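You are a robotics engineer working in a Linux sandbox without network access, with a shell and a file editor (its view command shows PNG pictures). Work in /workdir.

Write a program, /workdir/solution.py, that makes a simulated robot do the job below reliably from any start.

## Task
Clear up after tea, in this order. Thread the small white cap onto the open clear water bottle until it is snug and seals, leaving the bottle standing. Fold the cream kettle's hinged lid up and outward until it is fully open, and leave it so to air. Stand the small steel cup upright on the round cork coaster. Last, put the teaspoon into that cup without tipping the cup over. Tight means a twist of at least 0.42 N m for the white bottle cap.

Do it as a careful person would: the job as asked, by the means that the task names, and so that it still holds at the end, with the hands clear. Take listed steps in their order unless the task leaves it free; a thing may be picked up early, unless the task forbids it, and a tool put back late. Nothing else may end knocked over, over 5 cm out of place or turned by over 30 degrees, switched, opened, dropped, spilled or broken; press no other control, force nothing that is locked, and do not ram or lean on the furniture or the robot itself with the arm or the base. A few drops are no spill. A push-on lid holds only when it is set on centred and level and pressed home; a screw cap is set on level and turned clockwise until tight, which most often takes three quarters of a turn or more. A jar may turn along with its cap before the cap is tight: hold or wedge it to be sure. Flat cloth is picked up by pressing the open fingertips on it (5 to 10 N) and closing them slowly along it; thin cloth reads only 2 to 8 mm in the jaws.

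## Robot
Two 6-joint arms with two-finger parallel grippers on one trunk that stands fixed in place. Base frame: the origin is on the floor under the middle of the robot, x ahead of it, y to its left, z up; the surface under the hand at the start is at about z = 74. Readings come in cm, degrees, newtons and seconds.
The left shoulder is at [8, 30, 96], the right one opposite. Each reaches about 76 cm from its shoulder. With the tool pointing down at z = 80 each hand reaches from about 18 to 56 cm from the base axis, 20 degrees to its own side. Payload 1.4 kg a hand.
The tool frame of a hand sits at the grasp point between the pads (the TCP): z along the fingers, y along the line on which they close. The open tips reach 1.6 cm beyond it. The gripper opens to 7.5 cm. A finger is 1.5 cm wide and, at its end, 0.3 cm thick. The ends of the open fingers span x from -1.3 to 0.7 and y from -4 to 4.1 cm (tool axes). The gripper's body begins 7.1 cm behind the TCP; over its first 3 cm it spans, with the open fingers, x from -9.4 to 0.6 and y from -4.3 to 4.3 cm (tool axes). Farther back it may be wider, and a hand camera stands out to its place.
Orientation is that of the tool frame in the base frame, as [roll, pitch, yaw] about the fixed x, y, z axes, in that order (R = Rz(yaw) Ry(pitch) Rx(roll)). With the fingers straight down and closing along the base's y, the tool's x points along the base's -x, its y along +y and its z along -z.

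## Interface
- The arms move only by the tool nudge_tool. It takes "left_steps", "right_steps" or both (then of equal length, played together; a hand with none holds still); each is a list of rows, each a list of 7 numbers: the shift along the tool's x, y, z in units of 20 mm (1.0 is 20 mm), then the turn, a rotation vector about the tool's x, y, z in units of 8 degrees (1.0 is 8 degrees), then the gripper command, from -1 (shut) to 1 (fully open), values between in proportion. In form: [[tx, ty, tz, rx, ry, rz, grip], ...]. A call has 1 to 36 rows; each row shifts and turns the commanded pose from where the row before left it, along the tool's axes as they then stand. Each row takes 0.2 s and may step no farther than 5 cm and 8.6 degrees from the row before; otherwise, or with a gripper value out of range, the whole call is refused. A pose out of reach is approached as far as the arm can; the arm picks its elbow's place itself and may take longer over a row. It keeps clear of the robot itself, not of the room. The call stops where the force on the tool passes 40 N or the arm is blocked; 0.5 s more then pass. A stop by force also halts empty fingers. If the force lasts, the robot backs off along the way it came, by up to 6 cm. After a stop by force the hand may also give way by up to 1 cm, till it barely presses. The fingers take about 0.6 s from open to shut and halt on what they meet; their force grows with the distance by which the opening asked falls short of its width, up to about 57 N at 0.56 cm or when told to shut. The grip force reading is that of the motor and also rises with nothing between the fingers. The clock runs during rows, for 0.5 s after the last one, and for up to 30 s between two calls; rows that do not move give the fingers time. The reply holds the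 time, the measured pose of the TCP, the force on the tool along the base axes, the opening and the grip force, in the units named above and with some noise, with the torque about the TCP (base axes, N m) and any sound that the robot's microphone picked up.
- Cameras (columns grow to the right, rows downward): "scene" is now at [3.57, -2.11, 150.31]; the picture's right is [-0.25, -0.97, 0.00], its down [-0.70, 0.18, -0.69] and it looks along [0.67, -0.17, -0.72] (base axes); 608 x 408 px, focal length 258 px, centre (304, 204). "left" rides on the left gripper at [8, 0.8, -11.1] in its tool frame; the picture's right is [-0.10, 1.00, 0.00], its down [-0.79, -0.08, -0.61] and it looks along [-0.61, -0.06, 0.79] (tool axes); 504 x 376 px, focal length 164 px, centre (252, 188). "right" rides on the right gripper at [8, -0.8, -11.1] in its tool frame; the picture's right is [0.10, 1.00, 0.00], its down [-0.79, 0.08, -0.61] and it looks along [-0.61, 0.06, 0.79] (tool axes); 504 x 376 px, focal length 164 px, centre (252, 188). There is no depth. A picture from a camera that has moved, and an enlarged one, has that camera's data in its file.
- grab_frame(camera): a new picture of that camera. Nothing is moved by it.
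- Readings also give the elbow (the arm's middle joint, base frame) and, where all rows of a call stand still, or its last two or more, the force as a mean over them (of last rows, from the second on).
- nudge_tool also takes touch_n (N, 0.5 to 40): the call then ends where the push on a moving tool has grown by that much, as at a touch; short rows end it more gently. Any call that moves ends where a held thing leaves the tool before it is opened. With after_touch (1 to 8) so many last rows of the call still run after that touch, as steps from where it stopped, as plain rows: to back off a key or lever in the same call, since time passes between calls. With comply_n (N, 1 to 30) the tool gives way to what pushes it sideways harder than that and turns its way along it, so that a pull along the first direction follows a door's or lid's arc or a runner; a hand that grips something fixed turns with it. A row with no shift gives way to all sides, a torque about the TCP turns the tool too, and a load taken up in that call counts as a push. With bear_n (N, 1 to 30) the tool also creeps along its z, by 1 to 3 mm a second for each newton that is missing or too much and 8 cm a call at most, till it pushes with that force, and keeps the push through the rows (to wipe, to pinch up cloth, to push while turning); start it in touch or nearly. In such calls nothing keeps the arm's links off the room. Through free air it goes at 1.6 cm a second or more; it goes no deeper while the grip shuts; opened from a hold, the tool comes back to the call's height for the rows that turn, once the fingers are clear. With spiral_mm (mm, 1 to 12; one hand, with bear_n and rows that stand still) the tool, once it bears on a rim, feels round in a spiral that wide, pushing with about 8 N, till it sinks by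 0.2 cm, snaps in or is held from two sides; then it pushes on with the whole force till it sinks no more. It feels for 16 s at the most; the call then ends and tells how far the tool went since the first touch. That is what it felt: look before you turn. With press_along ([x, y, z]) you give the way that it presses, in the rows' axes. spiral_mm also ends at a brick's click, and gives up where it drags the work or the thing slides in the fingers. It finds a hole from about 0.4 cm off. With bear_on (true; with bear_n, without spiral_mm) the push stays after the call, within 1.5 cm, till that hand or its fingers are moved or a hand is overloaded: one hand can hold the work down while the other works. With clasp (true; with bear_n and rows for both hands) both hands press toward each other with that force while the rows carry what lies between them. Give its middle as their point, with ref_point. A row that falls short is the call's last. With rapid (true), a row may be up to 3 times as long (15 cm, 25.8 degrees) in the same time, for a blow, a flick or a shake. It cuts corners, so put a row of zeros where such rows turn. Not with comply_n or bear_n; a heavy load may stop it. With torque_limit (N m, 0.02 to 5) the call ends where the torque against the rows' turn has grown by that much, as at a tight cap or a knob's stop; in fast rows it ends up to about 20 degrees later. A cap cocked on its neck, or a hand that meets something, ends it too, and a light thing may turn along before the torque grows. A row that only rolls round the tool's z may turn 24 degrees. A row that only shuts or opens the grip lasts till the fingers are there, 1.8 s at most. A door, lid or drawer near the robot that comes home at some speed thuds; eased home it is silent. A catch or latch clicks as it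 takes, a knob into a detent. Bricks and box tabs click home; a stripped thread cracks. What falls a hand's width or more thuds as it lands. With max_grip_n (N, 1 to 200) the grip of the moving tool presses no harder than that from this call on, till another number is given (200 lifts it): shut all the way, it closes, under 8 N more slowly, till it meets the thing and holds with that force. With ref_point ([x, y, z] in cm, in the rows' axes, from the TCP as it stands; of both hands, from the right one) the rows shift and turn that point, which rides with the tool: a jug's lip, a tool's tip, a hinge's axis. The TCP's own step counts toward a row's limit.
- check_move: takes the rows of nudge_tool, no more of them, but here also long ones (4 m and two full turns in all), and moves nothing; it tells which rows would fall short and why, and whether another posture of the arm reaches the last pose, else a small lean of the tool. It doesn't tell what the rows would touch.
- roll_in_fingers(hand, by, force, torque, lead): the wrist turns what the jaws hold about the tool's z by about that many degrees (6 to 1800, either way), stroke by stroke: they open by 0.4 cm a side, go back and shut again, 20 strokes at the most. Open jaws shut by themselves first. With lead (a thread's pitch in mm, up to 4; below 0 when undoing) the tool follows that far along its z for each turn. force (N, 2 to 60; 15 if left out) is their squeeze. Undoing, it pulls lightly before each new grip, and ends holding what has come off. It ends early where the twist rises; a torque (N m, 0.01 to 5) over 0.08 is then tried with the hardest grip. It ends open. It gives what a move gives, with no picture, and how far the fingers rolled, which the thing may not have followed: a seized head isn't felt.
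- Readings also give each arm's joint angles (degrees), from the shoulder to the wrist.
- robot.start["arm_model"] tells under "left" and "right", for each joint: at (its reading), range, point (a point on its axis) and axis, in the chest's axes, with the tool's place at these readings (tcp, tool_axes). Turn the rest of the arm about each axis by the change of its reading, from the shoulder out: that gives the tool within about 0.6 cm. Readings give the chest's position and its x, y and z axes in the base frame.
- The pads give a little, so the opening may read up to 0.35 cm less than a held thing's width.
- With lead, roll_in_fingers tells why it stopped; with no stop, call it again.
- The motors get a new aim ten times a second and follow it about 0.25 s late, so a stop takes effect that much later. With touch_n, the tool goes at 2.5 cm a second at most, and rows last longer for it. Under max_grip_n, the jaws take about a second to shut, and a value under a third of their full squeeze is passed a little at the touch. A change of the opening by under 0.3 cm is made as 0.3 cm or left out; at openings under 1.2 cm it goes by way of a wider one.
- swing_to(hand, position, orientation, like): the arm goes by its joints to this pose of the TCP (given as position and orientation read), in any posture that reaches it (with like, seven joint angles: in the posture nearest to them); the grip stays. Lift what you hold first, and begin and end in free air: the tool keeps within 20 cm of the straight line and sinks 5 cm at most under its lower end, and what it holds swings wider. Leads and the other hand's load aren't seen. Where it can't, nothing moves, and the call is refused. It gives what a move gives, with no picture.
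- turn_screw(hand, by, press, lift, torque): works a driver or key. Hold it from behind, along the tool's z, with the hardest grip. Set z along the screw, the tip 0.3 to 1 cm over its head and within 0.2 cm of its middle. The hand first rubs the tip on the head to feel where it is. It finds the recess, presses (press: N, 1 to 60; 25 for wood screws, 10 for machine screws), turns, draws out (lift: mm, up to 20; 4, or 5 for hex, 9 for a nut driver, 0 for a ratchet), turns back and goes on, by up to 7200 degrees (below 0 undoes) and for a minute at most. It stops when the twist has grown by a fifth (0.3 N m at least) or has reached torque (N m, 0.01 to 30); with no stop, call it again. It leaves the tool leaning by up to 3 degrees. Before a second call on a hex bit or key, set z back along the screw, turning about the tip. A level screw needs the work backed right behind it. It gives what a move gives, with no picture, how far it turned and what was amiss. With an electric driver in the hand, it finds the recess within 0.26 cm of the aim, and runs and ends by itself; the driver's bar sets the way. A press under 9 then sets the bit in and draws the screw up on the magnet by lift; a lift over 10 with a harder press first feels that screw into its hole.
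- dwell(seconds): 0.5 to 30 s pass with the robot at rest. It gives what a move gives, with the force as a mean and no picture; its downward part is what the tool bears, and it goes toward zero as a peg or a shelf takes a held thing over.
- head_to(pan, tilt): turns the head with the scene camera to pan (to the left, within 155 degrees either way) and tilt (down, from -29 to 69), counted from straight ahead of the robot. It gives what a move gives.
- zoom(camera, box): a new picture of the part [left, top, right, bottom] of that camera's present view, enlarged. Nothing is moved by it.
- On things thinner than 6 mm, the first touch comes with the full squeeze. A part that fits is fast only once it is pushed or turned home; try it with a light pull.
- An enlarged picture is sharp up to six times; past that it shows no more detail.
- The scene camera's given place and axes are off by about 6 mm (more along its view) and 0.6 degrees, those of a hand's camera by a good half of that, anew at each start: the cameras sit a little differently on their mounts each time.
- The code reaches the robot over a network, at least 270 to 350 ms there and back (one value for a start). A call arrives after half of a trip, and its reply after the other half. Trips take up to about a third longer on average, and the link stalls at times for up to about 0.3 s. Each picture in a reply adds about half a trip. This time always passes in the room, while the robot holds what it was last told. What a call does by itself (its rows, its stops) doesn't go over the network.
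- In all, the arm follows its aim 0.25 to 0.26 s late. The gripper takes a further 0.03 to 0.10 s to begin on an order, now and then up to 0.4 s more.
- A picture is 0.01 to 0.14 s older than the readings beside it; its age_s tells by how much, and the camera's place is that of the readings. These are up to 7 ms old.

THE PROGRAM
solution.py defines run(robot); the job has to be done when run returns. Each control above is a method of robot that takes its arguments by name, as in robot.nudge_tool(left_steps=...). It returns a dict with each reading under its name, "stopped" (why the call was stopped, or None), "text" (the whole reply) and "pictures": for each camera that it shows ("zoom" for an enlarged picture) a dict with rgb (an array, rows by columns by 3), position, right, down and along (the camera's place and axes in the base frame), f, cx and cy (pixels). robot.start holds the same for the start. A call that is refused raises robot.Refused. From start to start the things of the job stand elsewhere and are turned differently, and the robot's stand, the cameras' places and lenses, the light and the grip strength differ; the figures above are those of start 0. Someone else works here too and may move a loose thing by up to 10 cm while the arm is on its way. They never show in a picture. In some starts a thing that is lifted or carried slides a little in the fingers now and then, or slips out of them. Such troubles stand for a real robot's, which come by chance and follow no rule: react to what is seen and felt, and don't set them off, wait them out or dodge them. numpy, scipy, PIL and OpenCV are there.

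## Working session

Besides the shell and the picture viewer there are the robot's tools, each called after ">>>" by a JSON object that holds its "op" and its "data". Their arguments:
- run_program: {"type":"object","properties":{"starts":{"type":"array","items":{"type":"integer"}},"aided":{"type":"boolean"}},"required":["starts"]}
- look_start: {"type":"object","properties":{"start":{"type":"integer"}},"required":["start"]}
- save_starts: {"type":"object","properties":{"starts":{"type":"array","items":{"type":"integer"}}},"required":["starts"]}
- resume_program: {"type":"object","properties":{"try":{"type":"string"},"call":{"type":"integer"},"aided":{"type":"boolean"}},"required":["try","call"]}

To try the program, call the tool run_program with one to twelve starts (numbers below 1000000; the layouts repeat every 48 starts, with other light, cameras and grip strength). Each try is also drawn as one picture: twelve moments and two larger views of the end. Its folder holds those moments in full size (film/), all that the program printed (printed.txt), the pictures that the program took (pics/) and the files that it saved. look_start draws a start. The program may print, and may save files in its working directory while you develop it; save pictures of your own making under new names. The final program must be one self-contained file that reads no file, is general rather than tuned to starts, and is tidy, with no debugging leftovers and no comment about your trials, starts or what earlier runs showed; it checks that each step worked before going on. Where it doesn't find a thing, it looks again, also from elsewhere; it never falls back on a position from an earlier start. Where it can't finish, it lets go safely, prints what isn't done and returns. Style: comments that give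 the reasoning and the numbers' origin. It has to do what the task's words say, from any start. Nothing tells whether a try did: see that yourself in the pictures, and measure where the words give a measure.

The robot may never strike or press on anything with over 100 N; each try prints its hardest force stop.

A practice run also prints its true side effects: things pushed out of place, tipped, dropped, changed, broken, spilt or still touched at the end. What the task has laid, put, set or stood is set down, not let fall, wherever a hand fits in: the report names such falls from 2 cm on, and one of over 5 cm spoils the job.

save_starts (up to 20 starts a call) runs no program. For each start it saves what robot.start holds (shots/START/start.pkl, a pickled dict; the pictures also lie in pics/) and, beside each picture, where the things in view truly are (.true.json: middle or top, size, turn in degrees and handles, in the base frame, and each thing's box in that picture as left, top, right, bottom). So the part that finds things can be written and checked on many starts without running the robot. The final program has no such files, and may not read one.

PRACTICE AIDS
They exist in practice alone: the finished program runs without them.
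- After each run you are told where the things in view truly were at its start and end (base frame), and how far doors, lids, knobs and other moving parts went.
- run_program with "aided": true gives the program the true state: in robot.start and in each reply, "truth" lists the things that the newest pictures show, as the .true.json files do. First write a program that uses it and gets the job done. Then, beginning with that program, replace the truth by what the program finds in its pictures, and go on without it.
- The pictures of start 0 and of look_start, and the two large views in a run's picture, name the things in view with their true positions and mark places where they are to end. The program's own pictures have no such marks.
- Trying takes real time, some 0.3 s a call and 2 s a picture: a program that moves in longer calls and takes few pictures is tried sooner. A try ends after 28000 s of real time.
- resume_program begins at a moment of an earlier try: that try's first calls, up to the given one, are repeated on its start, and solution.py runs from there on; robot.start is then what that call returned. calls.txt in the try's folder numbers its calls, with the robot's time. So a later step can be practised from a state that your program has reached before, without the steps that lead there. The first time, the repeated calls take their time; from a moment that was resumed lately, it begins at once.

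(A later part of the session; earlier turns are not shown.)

```bash
cd /workdir; cat dev/src/50_hand.py dev/src/60_rig.py
```

```text
# ---------------------------------------------------------------------------- one arm

class Setback(Exception):
    """An attempt didn't work; the step looks again and starts over."""


# What parts an arm from its readings: six joint offsets, the shift and tilt of its base, the wrist's
# sag at a level hand, and the shift and turn of its camera. The spreads follow the robot's data.
ERROR_USUAL = np.r_[np.zeros(11), 0.5, np.zeros(6)]
ERROR_SPREAD = np.array([1, 1, 1, 3, 3, 3, 0.8, 0.8, 0.2, 0.8, 0.8, 0.15, 0.3, 0.3, 0.3, 0.35, 0.35, 0.35])
# Measured on the joints: the lag (degrees) at which each begins to move, and its stiffness (N m a degree).
FRICTION = np.array([0.2, 0.6, 0.42, 0.38, 0.27, 0.27])
STIFFNESS = np.array([1.4, 1.4, 1.4, 0.18, 0.18, 0.18])


class Load:
    """A thing in the fingers: its pose in the tool's frame, where it was taken, and how wide it is there."""

    def __init__(self, name, held, home, width):
        self.name, self.held, self.home, self.width = name, held, home, width
        self.shape = SHAPES[name]

    def balls(self):
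        return np.array([[*self.held.at([x, 0, height / 2]), radius] for x, radius, height in self.shape.posts])

    def upright(self, place, heading):
        """The tool's pose, with this heading, that has the thing stand at `place`."""
        tool = self.held.inverse()
        return Pose(place, about(2, heading - heading_of(tool.R))) @ tool


class Arm:
    """Moves one arm in true coordinates, that is, with its calibrated errors taken out."""

    def __init__(self, rig, hand):
        self.rig, self.hand = rig, hand
        self.errors = ERROR_USUAL.copy()
        self.mount = self.read.inverse() @ View(rig.readings["pictures"][hand]).given
        self.sightings = []  # joint angles, rays and table points of each registered picture
        self.command, self.grip = self.read, 1.0
        self.engaged = False  # the fingers are on or round something
        self.load = None
        self.random = np.random.default_rng(0)

    @property
    def read(self):
        angles = self.rig.readings[self.hand + "_orientation"]
        return Pose(self.rig.readings[self.hand + "_position"],
                    Rotation.from_euler("xyz", angles, degrees=True).as_matrix())

    @property
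    def q(self):
        return inverse(self.hand, self.read)

    @property
    def pose(self):
        return self.true_pose(self.q)

    @property
    def gap(self):
        return self.rig.readings[self.hand + "_finger_gap"]

    @property
    def torque(self):
        return self.rig.readings[self.hand + "_ft_torque"]

    def base(self, errors):
        R = turned([errors[9], errors[10], 0])
        return Pose(ARM_BASE[self.hand] + errors[6:9] - R @ ARM_BASE[self.hand], R)

    @staticmethod
    def offsets(q, errors):
        sag = errors[11] * np.sin(np.radians(q[..., 1:4].sum(-1, keepdims=True)))
        return errors[:6] + sag * np.eye(6)[3]

    def true_pose(self, q, errors=None):
        errors = self.errors if errors is None else errors
        return self.base(errors) @ forward(self.hand, q + self.offsets(q, errors))

    def camera(self, q, errors=None):
        errors = self.errors if errors is None else errors
        return self.true_pose(q, errors) @ self.mount.corrected(errors[12:])

    def joints(self, pose):
        """The joint readings at which the tool truly has this pose."""
        q = inverse(self.hand, self.base(self.errors).inverse() @ pose)
        return q - self.offsets(q, self.errors)

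    def slack(self, q):
        """Room to the ends of the joints' ranges, for the motors and for the links alike."""
        return np.minimum(slack(q), slack(q + self.offsets(q, self.errors)))

    def balls(self, q=None, gap=None):
        q = self.q if q is None else q
        middles, radii = arm_balls(self.hand, q + self.offsets(q, self.errors), self.gap if gap is None else gap,
                                   self.load and self.load.balls())
        return self.base(self.errors).at(middles), radii

    def room(self, q, gap=None, but=(), touch=(), other_arm=None):
        """Clearance of the arm at joint angles q from the table, the robot itself and the known things.

        Things named in `but` don't count; those in `touch`, and the "table", don't count for the fingers.
        """
        middles, radii = self.balls(q, gap)
        is_finger = np.arange(len(radii)) < FINGER_COUNT
        gaps = {name: gap_to_posts(middles, thing.posts()) for name, thing in self.rig.things.items() if name not in but}
        gaps["table"], gaps["trunk"] = middles[..., 2] - TABLE, gap_to_trunk(middles)
        gaps["arm"] = gap_to_balls(middles, *(other_arm or self.rig.arms[OTHER[self.hand]].balls()))
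        return np.min([gap - radii + 3.0 * is_finger * (name in touch) for name, gap in gaps.items()], 0).min(-1)

    def margin(self, poses, **how):
        """How safe true poses are, in cm of room; past 2 degrees left in a joint, 2 more count as 1 cm."""
        q = self.joints(poses)
        return np.minimum(self.room(q, **how), self.slack(q) / 2 - 1)

    def follow(self, way, push=None, **options):
        """Takes the joints through the readings `way`, a row each; returns why it was stopped, or None.

        Each joint's command runs ahead of it by its friction, and by what it takes to `push`.
        """
        last, commands = self.q, []
        lead = np.clip(inverse(self.hand, self.command) - last, -FRICTION, FRICTION)
        for q in way:
            lead, last = np.clip(lead + 8 * (q - last), -FRICTION, FRICTION), q
            commands.append(forward(self.hand, q + lead + (0 if push is None else self.give(q, push))))
        return self.send(commands, **options)

    def send(self, commands, **options):
        """Plays commanded poses as rows; returns why it was stopped, or None."""
        longer = 3 if options.get("rapid") else 1
        path = between_poses([self.command] + commands, 4.7 * longer, 8.2 * longer)
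        for first in range(0, len(path) - 1, 36):
            part = path[first:first + 37]
            rows = [[*(a.R.T @ (b.p - a.p) / 2).tolist(), *(turn_of(a.R.T @ b.R) / 8).tolist(), self.grip]
                    for a, b in zip(part, part[1:])]
            reply = self.rig.call("nudge_tool", **{self.hand + "_steps": rows}, **options)
            stopped = reply["stopped"]
            self.command = self.read if "out of reach" in reply["text"] else part[-1]
            if stopped:  # both arms are then held where they are; after a touch, this one stays on its path
                for arm in self.rig.arms.values():
                    arm.command = arm.read
                nearest = min(between_poses(part, 0.1, 0.5), key=self.read.distance)
                if "the measured one" not in stopped and self.read.distance(nearest) < 0.9:
                    self.command = nearest
            self.feel_load(stopped)
            if stopped:
                return stopped
        return None

    def give(self, q, push):
        """How far the joints give under a force (N) and a torque (N m) of the tool, in base axes."""
        here = forward(self.hand, q)
        slopes = np.array([here.error_to(forward(self.hand, q + 0.1 * step)) * 10 for step in np.eye(6)])
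        return slopes @ (np.asarray(push) * np.repeat([np.degrees(0.01), 1], 3)) / STIFFNESS

    def pushing(self, q, force):
        """The command that makes the tool, held at joint angles q, push with this force."""
        return forward(self.hand, q + self.give(q, np.r_[force, 0, 0, 0]))

    def slide(self, *poses, step=1.5, turn=5.0, **options):
        """Straight through true poses, by at most `step` cm and `turn` degrees in 0.2 s."""
        return self.follow([self.joints(pose) for pose in between_poses([self.pose, *poses], step, turn)[1:]], **options)

    def glide(self, way):
        """Follows a way through free air. There, how the joints lag shows where the command truly lies."""
        before = way[-2] if len(way) > 1 else self.q
        if self.follow(way) or self.pose.distance(self.true_pose(way[-1])) > 2:
            raise Setback(f"the {self.hand} hand was held up on its way")
        lead = inverse(self.hand, self.command) - self.q
        moving = (np.abs(way[-1] - before) > 0.3) & (np.abs(self.q - before) > 0.15)
        lead = np.where(moving, (lead + FRICTION * np.sign(way[-1] - before)) / 2, lead)
        self.command = forward(self.hand, self.q + np.clip(lead, -FRICTION - 0.2, FRICTION + 0.2))

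    def reach(self, pose, within=0.15, step=1.5):
        """Straight through free air to a true pose.

        The motors scatter by about 1 mm, and by twice that in height, so it may take tries.
        """
        for _ in range(6):
            self.glide([self.joints(on) for on in between_poses([self.pose, pose], step, 5.0)[1:]])
            if np.linalg.norm(self.pose.error_to(pose) * [1, 1, 0.5, 0.08, 0.08, 0.08]) < within:
                break

    def jaws(self, gap, squeeze=None):
        """Sets the opening; with `squeeze` (N) the jaws shut and hold with that force."""
        self.grip = float(np.clip(2 * gap / OPEN - 1, -1, 1))
        options = {} if squeeze is None else {"max_grip_n": squeeze}
        self.rig.call("nudge_tool", **{self.hand + "_steps": [[0.0] * 6 + [self.grip]]}, **options)

    def let_go(self, gap):
        self.slide(self.pose)  # takes the strain out of the joints, which would else fling the thing
        self.jaws(gap)

    def withdraw(self, gap=None):
        """Opens to `gap`, if it is given, and backs off along the fingers till they are clear."""
        self.load = None
        if gap is not None:
            self.let_go(gap)
        self.engaged = False
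        self.slide(self.pose.shifted(-7 * self.pose.R[:, 2]), step=1.0)

    def feel_load(self, stopped):
        """Notices a load that has slipped out. Till it is seen again, it is taken to lie below the hand."""
        if self.load and (self.gap < self.load.width / 2 or "left the tool" in (stopped or "")):
            load, self.load = self.load, None
            pose = self.pose @ load.held
            self.rig.things[load.name] = Thing(load.shape, Pose([*pose.p[:2], TABLE], about(2, heading_of(pose.R))))
            raise Setback(f"the {load.name} slipped out of the fingers")

    def route(self, goal):
        """Joint angles along a clear way to the joint angles `goal`, or None.

        The way is the shortest through a cloud of random postures, whose links are checked only
        as they are needed. It keeps 2.5 cm clear, less near an end that has less.
        """
        ends = np.array([self.q, goal])
        end_room, end_points = self.room(ends), self.true_pose(ends).p

        def clear(q):
            away = np.linalg.norm(self.true_pose(q).p[:, None] - end_points, axis=-1)
            return self.room(q) >= np.minimum(2.5, (end_room - 0.25 + 0.15 * away).min(-1))

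        def between(a, b):
            return np.linspace(a, b, int(np.abs(b - a).max() / 2.5) + 2)

        if clear(between(*ends)).all():
            return between(*ends)
        for spread, count in ((1.0, 300), (2.0, 900)):
            share = np.clip(self.random.uniform(-0.3, 1.3, (count, 1)), 0, 1)
            cloud = ends[0] + share * (ends[1] - ends[0])
            cloud += spread * self.random.normal(0, [12, 16, 16, 16, 10, 15], (count, 6)) * self.random.uniform(0.2, 1, (count, 1))
            tips = self.true_pose(cloud).p
            # Over the part of the table whose things are known, and not toward the robot's own trunk.
            fit = (self.slack(cloud) > 2) & (tips[:, 0] > 20) & (np.abs(tips[:, 1]) < 45) & clear(cloud)
            nodes = np.vstack([ends, cloud[fit]])
            cost = np.linalg.norm((nodes[:, None] - nodes) * [1, 1, 0.7, 0.5, 0.4, 0.25], axis=-1) ** 1.15
            checked = set()
            for _ in range(400):
                length, before = dijkstra(cost, indices=1, return_predecessors=True)
                if not np.isfinite(length[0]):
                    break
                way = [0]
                while way[-1] != 1:
                    way.append(before[way[-1]])
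                legs = list(zip(way, way[1:]))
                blocked = [leg for leg in legs if leg not in checked and not clear(between(*nodes[list(leg)])).all()]
                if not blocked:
                    return np.vstack([between(*nodes[list(leg)]) for leg in legs])
                checked.update(legs)
                for a, b in blocked:
                    cost[a, b] = cost[b, a] = 0
        return None

    def travel(self, pose, step=3.0):
        """Goes to a pose in free air, round whatever is in the way."""
        way = self.route(self.joints(pose))
        if way is None:
            raise Setback(f"no clear way for the {self.hand} hand")
        path, kept = forward(self.hand, way), [0]
        for k in range(1, len(way) - 1):
            if path[kept[-1]].distance(path[k + 1], per_degree=step / 7) > step:
                kept.append(k)
        self.glide(way[kept[1:] + [len(way) - 1]])
        if self.pose.distance(pose) > 0.4:
            self.reach(pose, within=0.4)

    def park(self):
        """Back and outward, where the arm hides nothing on the table from the head."""
        pose = Pose([27, 38 * SIDE[self.hand], 97], aim(15 * SIDE[self.hand]))
        if self.pose.distance(pose) > 3:
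            self.travel(pose)

    def grain_misses(self, errors, ground=None):
        """How far, under these errors, the registered pictures' grain lies from where it belongs."""
        cameras = self.camera(np.array([seen[0] for seen in self.sightings]), errors)
        misses = []
        for k, (_, rays, points) in enumerate(self.sightings):
            points = points if ground is None else ground(points)
            # The angle is what is measured: 1 mm at 20 cm is about what the model leaves over.
            scale = 0.005 * np.linalg.norm(points - cameras.p[k], axis=1, keepdims=True) + 0.1
            misses.append(((on_table(cameras[k], rays) - points)[:, :2] / scale).ravel())
        return misses

    def refit(self):
        """Fits the errors to all registered pictures; the newest, nearest to the work, counts most."""
        def misses(errors):
            *older, newest = self.grain_misses(errors)
            return np.concatenate(older + [2.5 * newest, (errors - ERROR_USUAL) / ERROR_SPREAD])

        self.errors = least_squares(misses, self.errors, x_scale=ERROR_SPREAD, max_nfev=6).x


# ---------------------------------------------------------------------------- the whole robot

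class Rig:
    """The robot, its calibration and what it knows of the table."""

    def __init__(self, robot):
        self.robot, self.readings = robot, robot.start
        self.things = {}  # where each thing that stands free was last seen
        self.cap = "off"  # then "on" the bottle's neck, then "tight"
        self.cap_turn = 0.0  # how far it has been screwed on
        self.arms = {hand: Arm(self, hand) for hand in SIDE}
        self.head_error = np.zeros(6)
        self.whole = {}  # the newest whole picture of each camera
        self.chart = None

    def call(self, name, **arguments):
        try:
            reply = getattr(self.robot, name)(**arguments)
        except self.robot.Refused as refusal:
            raise Setback(f"the robot refused {name}: {refusal}") from refusal
        if "left_position" in reply:
            self.readings = reply
        return reply

    def picture(self, camera, box=None):
        """A new view with its true pose, and with the arms masked."""
        if box is None:
            view = self.whole[camera] = View(self.call("grab_frame", camera=camera)["pictures"][camera])
        else:
            view = View(self.call("zoom", camera=camera, box=[float(edge) for edge in box])["pictures"]["zoom"])
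            view.wood_tint = view.wood_tint if view.wood_seen else self.whole[camera].wood_tint
        if camera == "scene":
            view.pose = view.given.corrected(self.head_error)
        else:
            view.pose = self.arms[camera].camera(self.arms[camera].q)
        for hand, arm in self.arms.items():
            view.hide_hand(arm.pose, arm.gap)
            if hand != camera:
                view.hide_balls(*arm.balls())
        return view

    def close_up(self, camera, points, margin=1.0):
        """A view enlarged so that it holds the points with `margin` cm to spare."""
        whole = self.whole[camera]
        pose = whole.pose if camera == "scene" else self.arms[camera].camera(self.arms[camera].q)
        points = np.reshape(points, (-1, 3))
        pixels = whole.project(points, pose)
        spare = margin * whole.f / max(((points - pose.p) @ pose.R[:, 2]).min(), 5)
        low, high = pixels.min(0) - spare, pixels.max(0) + spare
        size = whole.size * np.clip(((high - low) / whole.size).max(), 1 / 6, 1)
        corner = np.clip((low + high - size) / 2, 0, whole.size - size)
        return self.picture(camera, [*corner, *(corner + size)])

    def sight(self, arm, rough=False):
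        """A whole picture from a free hand, whose grain also refines that arm's calibration."""
        view = self.picture(arm.hand)
        found = register(self.chart, view, rough)
        if found and (rough or np.linalg.norm(view.pose.error_to(found[0])[:3]) < 1.5):
            some = np.linspace(0, len(found[1]) - 1, min(40, len(found[1]) // 2)).astype(int)
            arm.sightings.append((arm.q, found[1][some], found[2][some]))
            arm.refit()
            view.pose = arm.camera(arm.q)
        return view

    def draw_chart(self, views):
        """Merges the grain in the head's views; sharper views count more."""
        layers = [(*grain(view), view.f ** 2) for view in views]
        weight = sum(shown * sharp for _, shown, sharp in layers)
        merged = sum(streaks * shown * sharp for streaks, shown, sharp in layers) / (weight + 1)
        self.chart = merged.astype(np.float32), (weight > 0).astype(np.float32)

    def calibrate(self):
        """Finds the errors of both arms and of the head's camera.

        The table's grain is the target: the head charts it, and the hands look at it from postures
        that work all joints. These lie above the bottle's height and short of the kettle.
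        """
        for arm in self.arms.values():
            arm.sightings.clear()
            arm.slide(arm.pose.shifted((98 - arm.pose.p[2]) * UP))
            arm.park()
        self.call("head_to", pan=0, tilt=55)
        self.picture("scene")
        views = [self.close_up("scene", [[18, y, TABLE], [18, y + 45, TABLE], [80, y + 22, TABLE]]) for y in (-45, 0)]
        self.draw_chart(views)
        for hand, arm in self.arms.items():
            side = SIDE[hand]
            self.sight(arm, rough=True)
            for x, y, z, heading, lean, bank in ((36, 24, 98, 65, 0, 0), (45, 22, 101, -5, 42, 0),
                                                 (43, 2, 100, -35, 22, 0), (30, 4, 98, -60, 5, 20),
                                                 (34, 16, 98, -100, 0, 0), (26, 24, 98, -20, 5, -22)):
                arm.travel(Pose([x, y * side, z], aim(heading * side, lean, bank * side)))
                self.sight(arm, rough=True)
            arm.park()
            if len(arm.sightings) < 3:
                raise Setback(f"the {hand} hand's camera shows too little of the table")
        head, arms = views[0].pose, list(self.arms.values())

        def ground(head_error):
            """Where charted points truly lie, if the head's camera is off by so much."""
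            return lambda points: on_table(head.corrected(head_error), (points - head.p) @ head.R)

        def misses(x):
            parts = [x[:6] / 0.6]
            for arm, errors in zip(arms, x[6:].reshape(2, -1)):
                parts += arm.grain_misses(errors, ground(x[:6])) + [(errors - ERROR_USUAL) / ERROR_SPREAD]
            return np.concatenate(parts)

        x = least_squares(misses, np.concatenate([np.zeros(6)] + [arm.errors for arm in arms]), max_nfev=10).x
        for arm, errors in zip(arms, x[6:].reshape(2, -1)):
            arm.errors = errors
            arm.sightings = [(q, rays, ground(x[:6])(points)) for q, rays, points in arm.sightings]
        self.head_error = x[:6]
        for view in views + [self.whole["scene"]]:
            view.pose = view.given.corrected(self.head_error)
        self.draw_chart(views)
```

```bash
cd /workdir; cat dev/src/65_find.py dev/src/68_carry.py dev/src/70_bottle.py
```

```text
    def mask_things(self, view, name, place=None):
        """Masks the loads and the other things; with a `place`, only things that may stand before it."""
        for other_name, other in self.things.items():
            away = np.linalg.norm((other.p - view.pose.p)[:2])
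            before = place is None or (other_name != "coaster" and away < np.linalg.norm((place - view.pose.p)[:2]) + 3)
            if other_name != name and before:
                other.hide(view)
        for arm in self.arms.values():
            if arm.load:
                balls = arm.load.balls()
                view.hide_balls(arm.pose.at(balls[:, :3]), balls[:, 3])

    def look(self, name, camera="scene", guess=None, **how):
        """Fits a thing anew in a close-up of the place where it was, or where it is guessed to be."""
        thing = guess or self.things[name]
        view = self.close_up(camera, thing.points(), 2.0)
        self.mask_things(view, name, thing.p)
        return thing.fitted(view, **how)

    def search(self, name, camera="scene"):
        """Searches all of the table that a camera shows. True if the thing is found; it is then noted."""
        if camera == "scene":
            view = self.close_up(camera, [[18, -40, TABLE], [18, 40, TABLE], [80, 0, TABLE + 23]])
        else:
            view = self.picture(camera)
        self.mask_things(view, name)
        spots = CHART[::2, ::2].reshape(-1, 3)
        spots = spots[(np.hypot(spots[:, 0], spots[:, 1]) < 86) & (np.abs(spots[:, 1]) < 52)]
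        for guess in scan(view, SHAPES[name], spots):
            thing = self.look(name, camera, guess) if guess.fit > 0.3 else guess
            if thing.is_there:
                log("found", name, camera, thing.p, thing.fit, thing.shown, tr(NAMES[name]))
                self.things[name] = thing
                return True
        return False

    def spot(self, name, camera="scene"):
        """Looks for a thing where it was and, if it is gone, all over the table. True if its place is known.

        A thing that is merely hidden counts as still there. One that is gone stays noted as an
        obstacle, but unconfirmed.
        """
        if camera != "scene":
            self.sight(self.arms[camera])
        if name in self.things:
            before, now = self.things[name], self.look(name, camera)
            log("spot", name, camera, now.p, now.fit, now.shown, tr(NAMES[name]))
            if now.is_there:
                self.things[name] = now
            elif now.is_gone:
                self.things[name] = Thing(before.shape, before.pose)
        return self.is_known(name) or self.search(name, camera)

    def is_known(self, name):
        return name in self.things and self.things[name].is_there

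    def locate(self, name):
        """Where a thing is. If the head doesn't find it, the arms make way, and then look themselves."""
        free = [arm for arm in self.arms.values() if not arm.engaged]
        seen = self.is_known(name)
        if not seen:
            for arm in free:
                arm.park()
            seen = self.spot(name)
        for x, y, z, heading, lean in ((45, 32, 101, -10, 42), (48, 8, 103, -25, 42), (32, 15, 100, -40, 15)):
            for arm in free:
                lookout = Pose([x, y * SIDE[arm.hand], z], aim(heading * SIDE[arm.hand], lean))
                if not seen and arm.margin(lookout) > 1:
                    arm.travel(lookout)
                    seen = self.spot(name, arm.hand)
                    arm.park()
        if not seen:
            self.things.pop(name, None)
            raise Setback(f"the {name} isn't to be seen")
        return self.things[name]

    def survey(self):
        """Brings the places of all known things up to date, as far as the head sees them."""
        for name in list(self.things):
            self.spot(name)


# ---------------------------------------------------------------------------- taking and carrying

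TIP = np.array([-0.3, 0.0, 1.1])  # the middle of the pads' last centimetre, in tool axes


def best_of(margin, cost, what, least=0.3):
    """The candidate with the best trade of margin (up to 2 cm) against cost."""
    score = np.where(margin > least, np.minimum(margin, 2.0) - cost, -np.inf)
    if not np.isfinite(score.max()):
        raise Setback(f"there is no safe way to {what}")
    return score.argmax()


def pinch(point, heading, lean, bank=0.0):
    """The pose whose fingers straddle `point` and reach down to its height, no lower."""
    angle = np.radians(lean)
    above = 0.5 * np.cos(angle) + 1.0 * np.abs(np.sin(angle))  # from TIP to the ends' lowest corner
    return placing(TIP, point + np.asarray(above)[..., None] * UP, aim(heading, lean, bank))


def look_again(rig, name, cameras, **how):
    """The move, as a pose, that a thing has made since it was last seen, by the first camera that shows its place.

    More than a nudge calls for a new plan.
    """
    before = rig.things[name]
    for camera in cameras:
        if camera != "scene":
            rig.sight(rig.arms[camera])
        now = rig.look(name, camera, **how)
        log("again", name, camera, before.p, now.p, now.fit, now.shown, tr(NAMES[name]))
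        if now.is_gone or (now.is_there and before.pose.distance(now.pose, per_degree=0.15) > 1.5):
            rig.spot(name, camera)
            raise Setback(f"the {name} isn't where it was")
        if now.is_there:
            rig.things[name] = now
            break
    return rig.things[name].pose @ before.pose.inverse()


def take(rig, arm, name, grip, gap, widths, squeeze):
    """Picks a thing up from above, watching it on the way down. Held, it keeps the jaws between `widths`."""
    arm.jaws(gap)
    arm.travel(grip.shifted(6 * UP))
    grip = look_again(rig, name, [arm.hand, "scene"]) @ grip
    arm.reach(grip.shifted(2.6 * UP), within=0.2)  # the fingertips are just above even the cup's rim
    grip = look_again(rig, name, [arm.hand]) @ grip
    arm.engaged = True
    arm.reach(grip, step=0.6)
    arm.jaws(0, squeeze)
    if not widths[0] < arm.gap < widths[1]:
        raise Setback(f"the {name} isn't between the fingers")
    home = rig.things.pop(name).pose
    arm.load = Load(name, arm.pose.inverse() @ home, home, arm.gap)
    arm.slide(arm.pose.shifted(3 * UP), step=0.8)
    see_load(rig, arm)


def see_load(rig, arm):
    """Sees how the load has slid or swung between the pads, and notes that."""
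    load, tool = arm.load, arm.pose
    pose = tool @ load.held
    x, y, z = tool.R.T
    swing = np.r_[np.radians(np.cross(y, pose.p - tool.at(TIP))), y]
    ways = np.array([0.5 * np.r_[x, 0, 0, 0], 0.15 * np.r_[y, 0, 0, 0], 0.5 * np.r_[z, 0, 0, 0], 5 * swing])
    view = rig.close_up(arm.hand, Thing(load.shape, pose).points(), 2.0)
    fits = [Thing(load.shape, pose.shifted(-drop * UP)).fitted(view, ways, 0.6, any_edge=True) for drop in (0, 0.8)]
    now = fits[1] if fits[1].fit > fits[0].fit + 0.1 else fits[0]
    log("in hand", load.name, arm.gap, [round(f.fit, 2) for f in fits], now.shown, load.held.error_to(tool.inverse() @ now.pose), now.p, tr(NAMES[load.name]))
    if now.fit > 0.75:
        load.held = tool.inverse() @ now.pose


def set_down(rig, arm, place):
    """Lowers the load from just above a place till it stands there, and lets go."""
    load = arm.load
    end = place @ load.held.inverse()
    arm.reach(end.shifted(1.0 * UP))
    arm.slide(end.shifted(-0.4 * UP), step=0.3)  # the soft joints make some 4 N of the 4 mm
    arm.withdraw(min(arm.gap + 2.4, OPEN))
    rig.things[load.name] = Thing(load.shape, place)


def put_back(rig, arm):
    """Sets the load down where it was taken or, if something has come to stand there, near by."""
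    load = arm.load
    dx, dy = grid(range(-12, 13, 2), range(-12, 13, 2))
    places = Pose(load.home.p * [1, 1, 0] + np.column_stack([dx, dy, 0 * dx + TABLE]), about(2, 0 * dx) @ load.home.R)
    posts = [post for thing in rig.things.values() for post in thing.posts()]
    free = np.min([gap_to_posts(places.at([x, 0, 0]), posts) - radius for x, radius, _ in load.shape.posts], 0)
    above = (places @ load.held.inverse()).shifted(3 * UP)
    k = best_of(np.minimum(free, arm.margin(above)), 0.3 * np.hypot(dx, dy), f"put the {load.name} back")
    arm.travel(above[k])
    see_load(rig, arm)
    set_down(rig, arm, places[k])


def clear_hands(rig):
    """Puts back what a hand carries, lets go of what it holds, and parks both arms."""
    for arm in rig.arms.values():
        if arm.load:
            put_back(rig, arm)
        if arm.engaged:
            arm.withdraw(min(arm.gap + 2.4, OPEN))
    for arm in rig.arms.values():
        arm.park()


# ---------------------------------------------------------------------------- step 1: the cap

CAP_LEANS = np.arange(0, 56, 5.0)
CAP_WIDTHS = (4.0, 4.5)  # the opening reads 4.2 on the cap, and less on the bare neck
CAP_GAP = 5.6  # the jaws' opening when they pass round the cap
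CAP_TWIST = 0.72  # N m: the 0.42 that are asked, up to 0.15 of joint friction in the reading, and as much to spare


def on_cap(rig, heading, lean):
    """The left hand's grip on the cap while that is on the neck."""
    return pinch(rig.things["bottle"].p + CAP_SEAT * UP, heading, lean)


def plan_sweeps(rig, holder):
    """For each of CAP_LEANS, the first and last heading of the left hand's widest sweep round the neck."""
    headings = np.arange(120, -150, -5.0)
    lean, heading = grid(CAP_LEANS, headings)
    poses = on_cap(rig, heading, lean)
    margins = [rig.arms["left"].margin(poses.shifted(up * UP), gap=CAP_GAP, but=["bottle", "cap"], other_arm=holder)
               for up in (-0.3, 3.2)]
    sweeps = np.zeros((len(CAP_LEANS), 2))
    for k, free in enumerate((np.minimum(*margins) > 0.5).reshape(len(CAP_LEANS), -1)):
        runs = np.flatnonzero(np.diff(np.r_[0, free, 0])).reshape(-1, 2)
        if len(runs):
            first, end = runs[np.diff(runs).argmax()]
            spare = max(0, end - first - 25) // 2  # 120 degrees are enough
            sweeps[k] = headings[first + spare], headings[end - 1 - spare]
    return sweeps


def plan_cap(rig, holder=None):
    """Ways to take the cap and turn it: their margins, costs, and (heading, lean, first, last heading).

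    The hand keeps its lean from the table to the neck, which keeps the cap level. A sweep has to
    exceed the 20 degrees or so by which the arm winds up against a tight cap.
    """
    heading, lean = grid(range(-120, 121, 10), CAP_LEANS)
    first, last = np.resize(plan_sweeps(rig, holder), (len(lean), 2)).T
    margin = 2.0 * (first - last >= 35)
    if rig.cap == "off":
        grips = pinch(rig.things["cap"].p + 0.2 * UP, heading, lean)
        for up in (0, 6):
            margin = np.minimum(margin, rig.arms["left"].margin(grips.shifted(up * UP), gap=6.5, but=["cap"],
                                                                touch=["table"], other_arm=holder))
    cost = 0.015 * lean + 100 / np.maximum(first - last, 1) + 0.002 * np.abs(heading)
    return margin, cost, np.column_stack([heading, lean, first, last])


def plan_hold(rig):
    """The right hand's grip on the bottle that leaves the left one the most room.

    The hand lies nearly level: steeper, its body would meet the bottle. Its camera then hangs
    below it, which keeps the grip high, just under the bottle's shoulder.
    """
    arm = rig.arms["right"]
    heading, lean, spare = grid(range(-10, 130, 8), (79, 85, 91), (1.0, 1.8))
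    height = 10.7 * np.sin(np.radians(lean)) - 11.9 * np.cos(np.radians(lean)) + spare
    grips = placing([-0.3, 0, 0.7], rig.things["bottle"].p + height[:, None] * UP, aim(heading, lean))
    margin = np.minimum.reduce([arm.margin(grips.shifted(-back * level(heading)), gap=OPEN, but=but)
                                for back, but in ((0, ["bottle"]), (3.5, ["bottle"]), (7, []))])
    cost = np.full(len(margin), np.inf)
    for k in np.flatnonzero(margin > 0.3):
        cap_margin, cap_cost, _ = plan_cap(rig, arm.balls(arm.joints(grips[k]), gap=6.7))
        cost[k] = np.where(cap_margin > 0.3, cap_cost - cap_margin, np.inf).min()
    k = best_of(np.minimum(margin, 1.2), cost, "hold the bottle")
    log("hold", heading[k], lean[k], height[k].round(1), margin[k].round(2), cost[k].round(2))
    return grips[k], level(heading[k])


def hold_bottle(rig):
    """Takes the bottle by its body where it stands, so that it can't turn with the cap.

    The open jaws pass it with 3 mm a side. The calibration is less sure than that for a level hand,
    so the last word on the grip is with the hand's own camera.
    """
    arm = rig.arms["right"]
    grip, ahead = plan_hold(rig)
    arm.jaws(OPEN)
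    arm.travel(grip.shifted(-7 * ahead))
    grip = grip.shifted(look_again(rig, "bottle", ["scene"], ways=ON_TABLE[:2]).p)
    arm.reach(grip.shifted(-4 * ahead))
    rig.picture("right")
    axes = np.array([ahead, np.cross(UP, ahead), UP])
    ways = np.block([[axes * [[1], [1], [0.7]], 0 * axes], [0 * axes[:2], 1.5 * axes[:2]]])
    seen = rig.look("bottle", "right", ways=ways, reach=0.8, any_edge=True)
    log("hand sees bottle", axes @ (seen.pose.at(11 * UP) - rig.things["bottle"].pose.at(11 * UP)), turn_of(seen.pose.R @ rig.things["bottle"].pose.R.T), seen.fit, seen.shown, tr("water bottle"))
    if seen.is_there:
        grip = seen.pose @ rig.things["bottle"].pose.inverse() @ grip
        arm.reach(grip.shifted(-4 * ahead))
    elif np.linalg.norm(look_again(rig, "bottle", ["scene"], ways=ON_TABLE[:2]).p) > 0.3:
        raise Setback("the bottle isn't before the fingers")
    arm.engaged = True
    arm.reach(grip, step=0.6, within=0.2)
    arm.jaws(0, squeeze=40)
    if arm.gap < 6.2:
        raise Setback("the bottle isn't between the fingers")
    # The grip shifts and tilts the bottle a little; it is the neck's place that counts from here on.
    now = rig.look("bottle", ways=np.diag([0.5, 0.5, 0, 1.0, 1.0, 0]))
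    log("held bottle", rig.things["bottle"].p, now.pose.at([0, 0, BOTTLE_HEIGHT]), now.fit, now.shown, tr("water bottle"))
    if now.is_there and now.fit > 0.8:
        rig.things["bottle"].pose = Pose([*now.pose.at([0, 0, BOTTLE_HEIGHT])[:2], TABLE], np.eye(3))


def set_cap_on(rig, heading, lean, first):
    """Brings the cap onto the neck. It has about 1 mm of play, so it is twisted and circled till it drops."""
    arm, mouth = rig.arms["left"], rig.things["bottle"].p + BOTTLE_HEIGHT * UP
    take(rig, arm, "cap", pinch(rig.things["cap"].p + 0.2 * UP, heading, lean), 6.5, CAP_WIDTHS, squeeze=45)
    arm.travel(arm.load.upright(mouth + 2 * UP, first))
    see_load(rig, arm)
    arm.reach(arm.load.upright(mouth + 0.5 * UP, first), within=0.12)
    arm.slide(arm.load.upright(mouth - 1.3 * UP, first), step=0.3)
    for radius in (0.2, 0.4, 0.6, None):
        log("seat", radius, arm.pose.at(arm.load.held.p) - mouth)
        if arm.pose.at(arm.load.held.p)[2] < mouth[2] - 0.5:
            break
        if radius is None:
            arm.slide(arm.pose.shifted(2 * UP))
            raise Setback("the cap doesn't go over the neck")
        arm.slide(*[arm.load.upright(mouth - 1.3 * UP + radius * level(angle), first - 12 + 12 * level(1.5 * angle)[0])
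                    for angle in range(0, 481, 20)], step=0.3)
    arm.load, rig.cap, rig.cap_turn = None, "on", 0.0
    rig.things["bottle"].shape = CAPPED_BOTTLE
    arm.let_go(CAP_GAP)


def stroke(rig, lean, start, end):
    """Takes the cap at the heading `start` and turns it toward `end`. Returns the turn, and whether it got tight.

    The twist rises by up to 0.06 N m a degree once the cap is home, and from about 1.1 N m the cap would roll
    out of the fingers. So it is read after each piece of the stroke, and the pieces shrink as it nears its mark.
    """
    arm = rig.arms["left"]

    def sweep(start, end, step):
        return arm.joints(on_cap(rig, np.linspace(start, end, int(abs(end - start) / step) + 2), lean))[1:]

    arm.glide(sweep(heading_of(arm.pose.R), start, 6))
    arm.reach(on_cap(rig, start, lean))
    arm.jaws(0, squeeze=45)
    if arm.gap < CAP_WIDTHS[0]:
        rig.cap = "off"
        raise Setback("the cap isn't on the neck")
    way, heading, twist = np.sign(end - start), start, 0.0
    push = [0, 0, -3, 0, 0, 0] if way < 0 else None  # 3 N help the thread to take
    while (end - heading) * way > 1 and twist < CAP_TWIST + 0.15 * (way > 0):
        piece = way * min(max((CAP_TWIST + 0.1 - twist) / 0.06, 3), abs(end - heading))
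        if arm.follow(sweep(heading, heading + piece, 3), push=push):
            raise Setback("the left hand lost its hold on the cap")
        heading, twist = heading + piece, -way * arm.torque[2]
    turn = abs(wrap(heading_of(arm.pose.R) - start))
    log("stroke", way, turn, twist, arm.pose.p - on_cap(rig, heading_of(arm.pose.R), lean).p, arm.gap, tr("water bottle", "white bottle cap"))
    arm.let_go(CAP_GAP)
    return turn, twist >= CAP_TWIST


def tighten(rig, lean, first, last):
    """Turns the cap clockwise till it is tight. One high twist may be a snag, so a new grip has to meet it at once, too."""
    was_tight = False
    while rig.cap_turn < 900:
        turn, is_tight = stroke(rig, lean, first, last)
        if is_tight and was_tight and turn < 35:
            return
        rig.cap_turn, was_tight = rig.cap_turn + turn, is_tight
    rig.cap_turn = 0.0
    raise Setback("the cap turns without getting tight")


def cap_bottle(rig):
    """The right hand holds the bottle; the left one sets the cap on and screws it tight."""
    arm = rig.arms["left"]
    rig.locate("bottle")
    if rig.cap == "off":
        try:
            rig.locate("cap")
        except Setback:
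            rig.cap = "on"  # having slipped, it may lie on the neck; the fingers will tell
            raise
    hold_bottle(rig)
    margin, cost, ways = plan_cap(rig)
    heading, lean, first, last = ways[best_of(margin, cost, "screw the cap on")]
    log("cap", heading, lean, first, last)
    if rig.cap == "off":
        set_cap_on(rig, heading, lean, first)
    else:
        arm.jaws(CAP_GAP)
        arm.travel(on_cap(rig, first, lean).shifted(3.2 * UP))
        arm.engaged = True
    # The thread is some 450 degrees long. A cap that jams much sooner may sit cocked, and is started anew.
    tighten(rig, lean, first, last)
    if rig.cap_turn < 400:
        for _ in range(int(rig.cap_turn / (first - last)) + 2):
            stroke(rig, lean, last, first)
        rig.cap_turn = 0.0
        tighten(rig, lean, first, last)
    rig.cap = "tight"
    arm.withdraw()


def is_capped(rig):
    """The cap was felt to be tight, and the bottle is seen standing."""
    return rig.cap == "tight" and rig.locate("bottle").is_there
```

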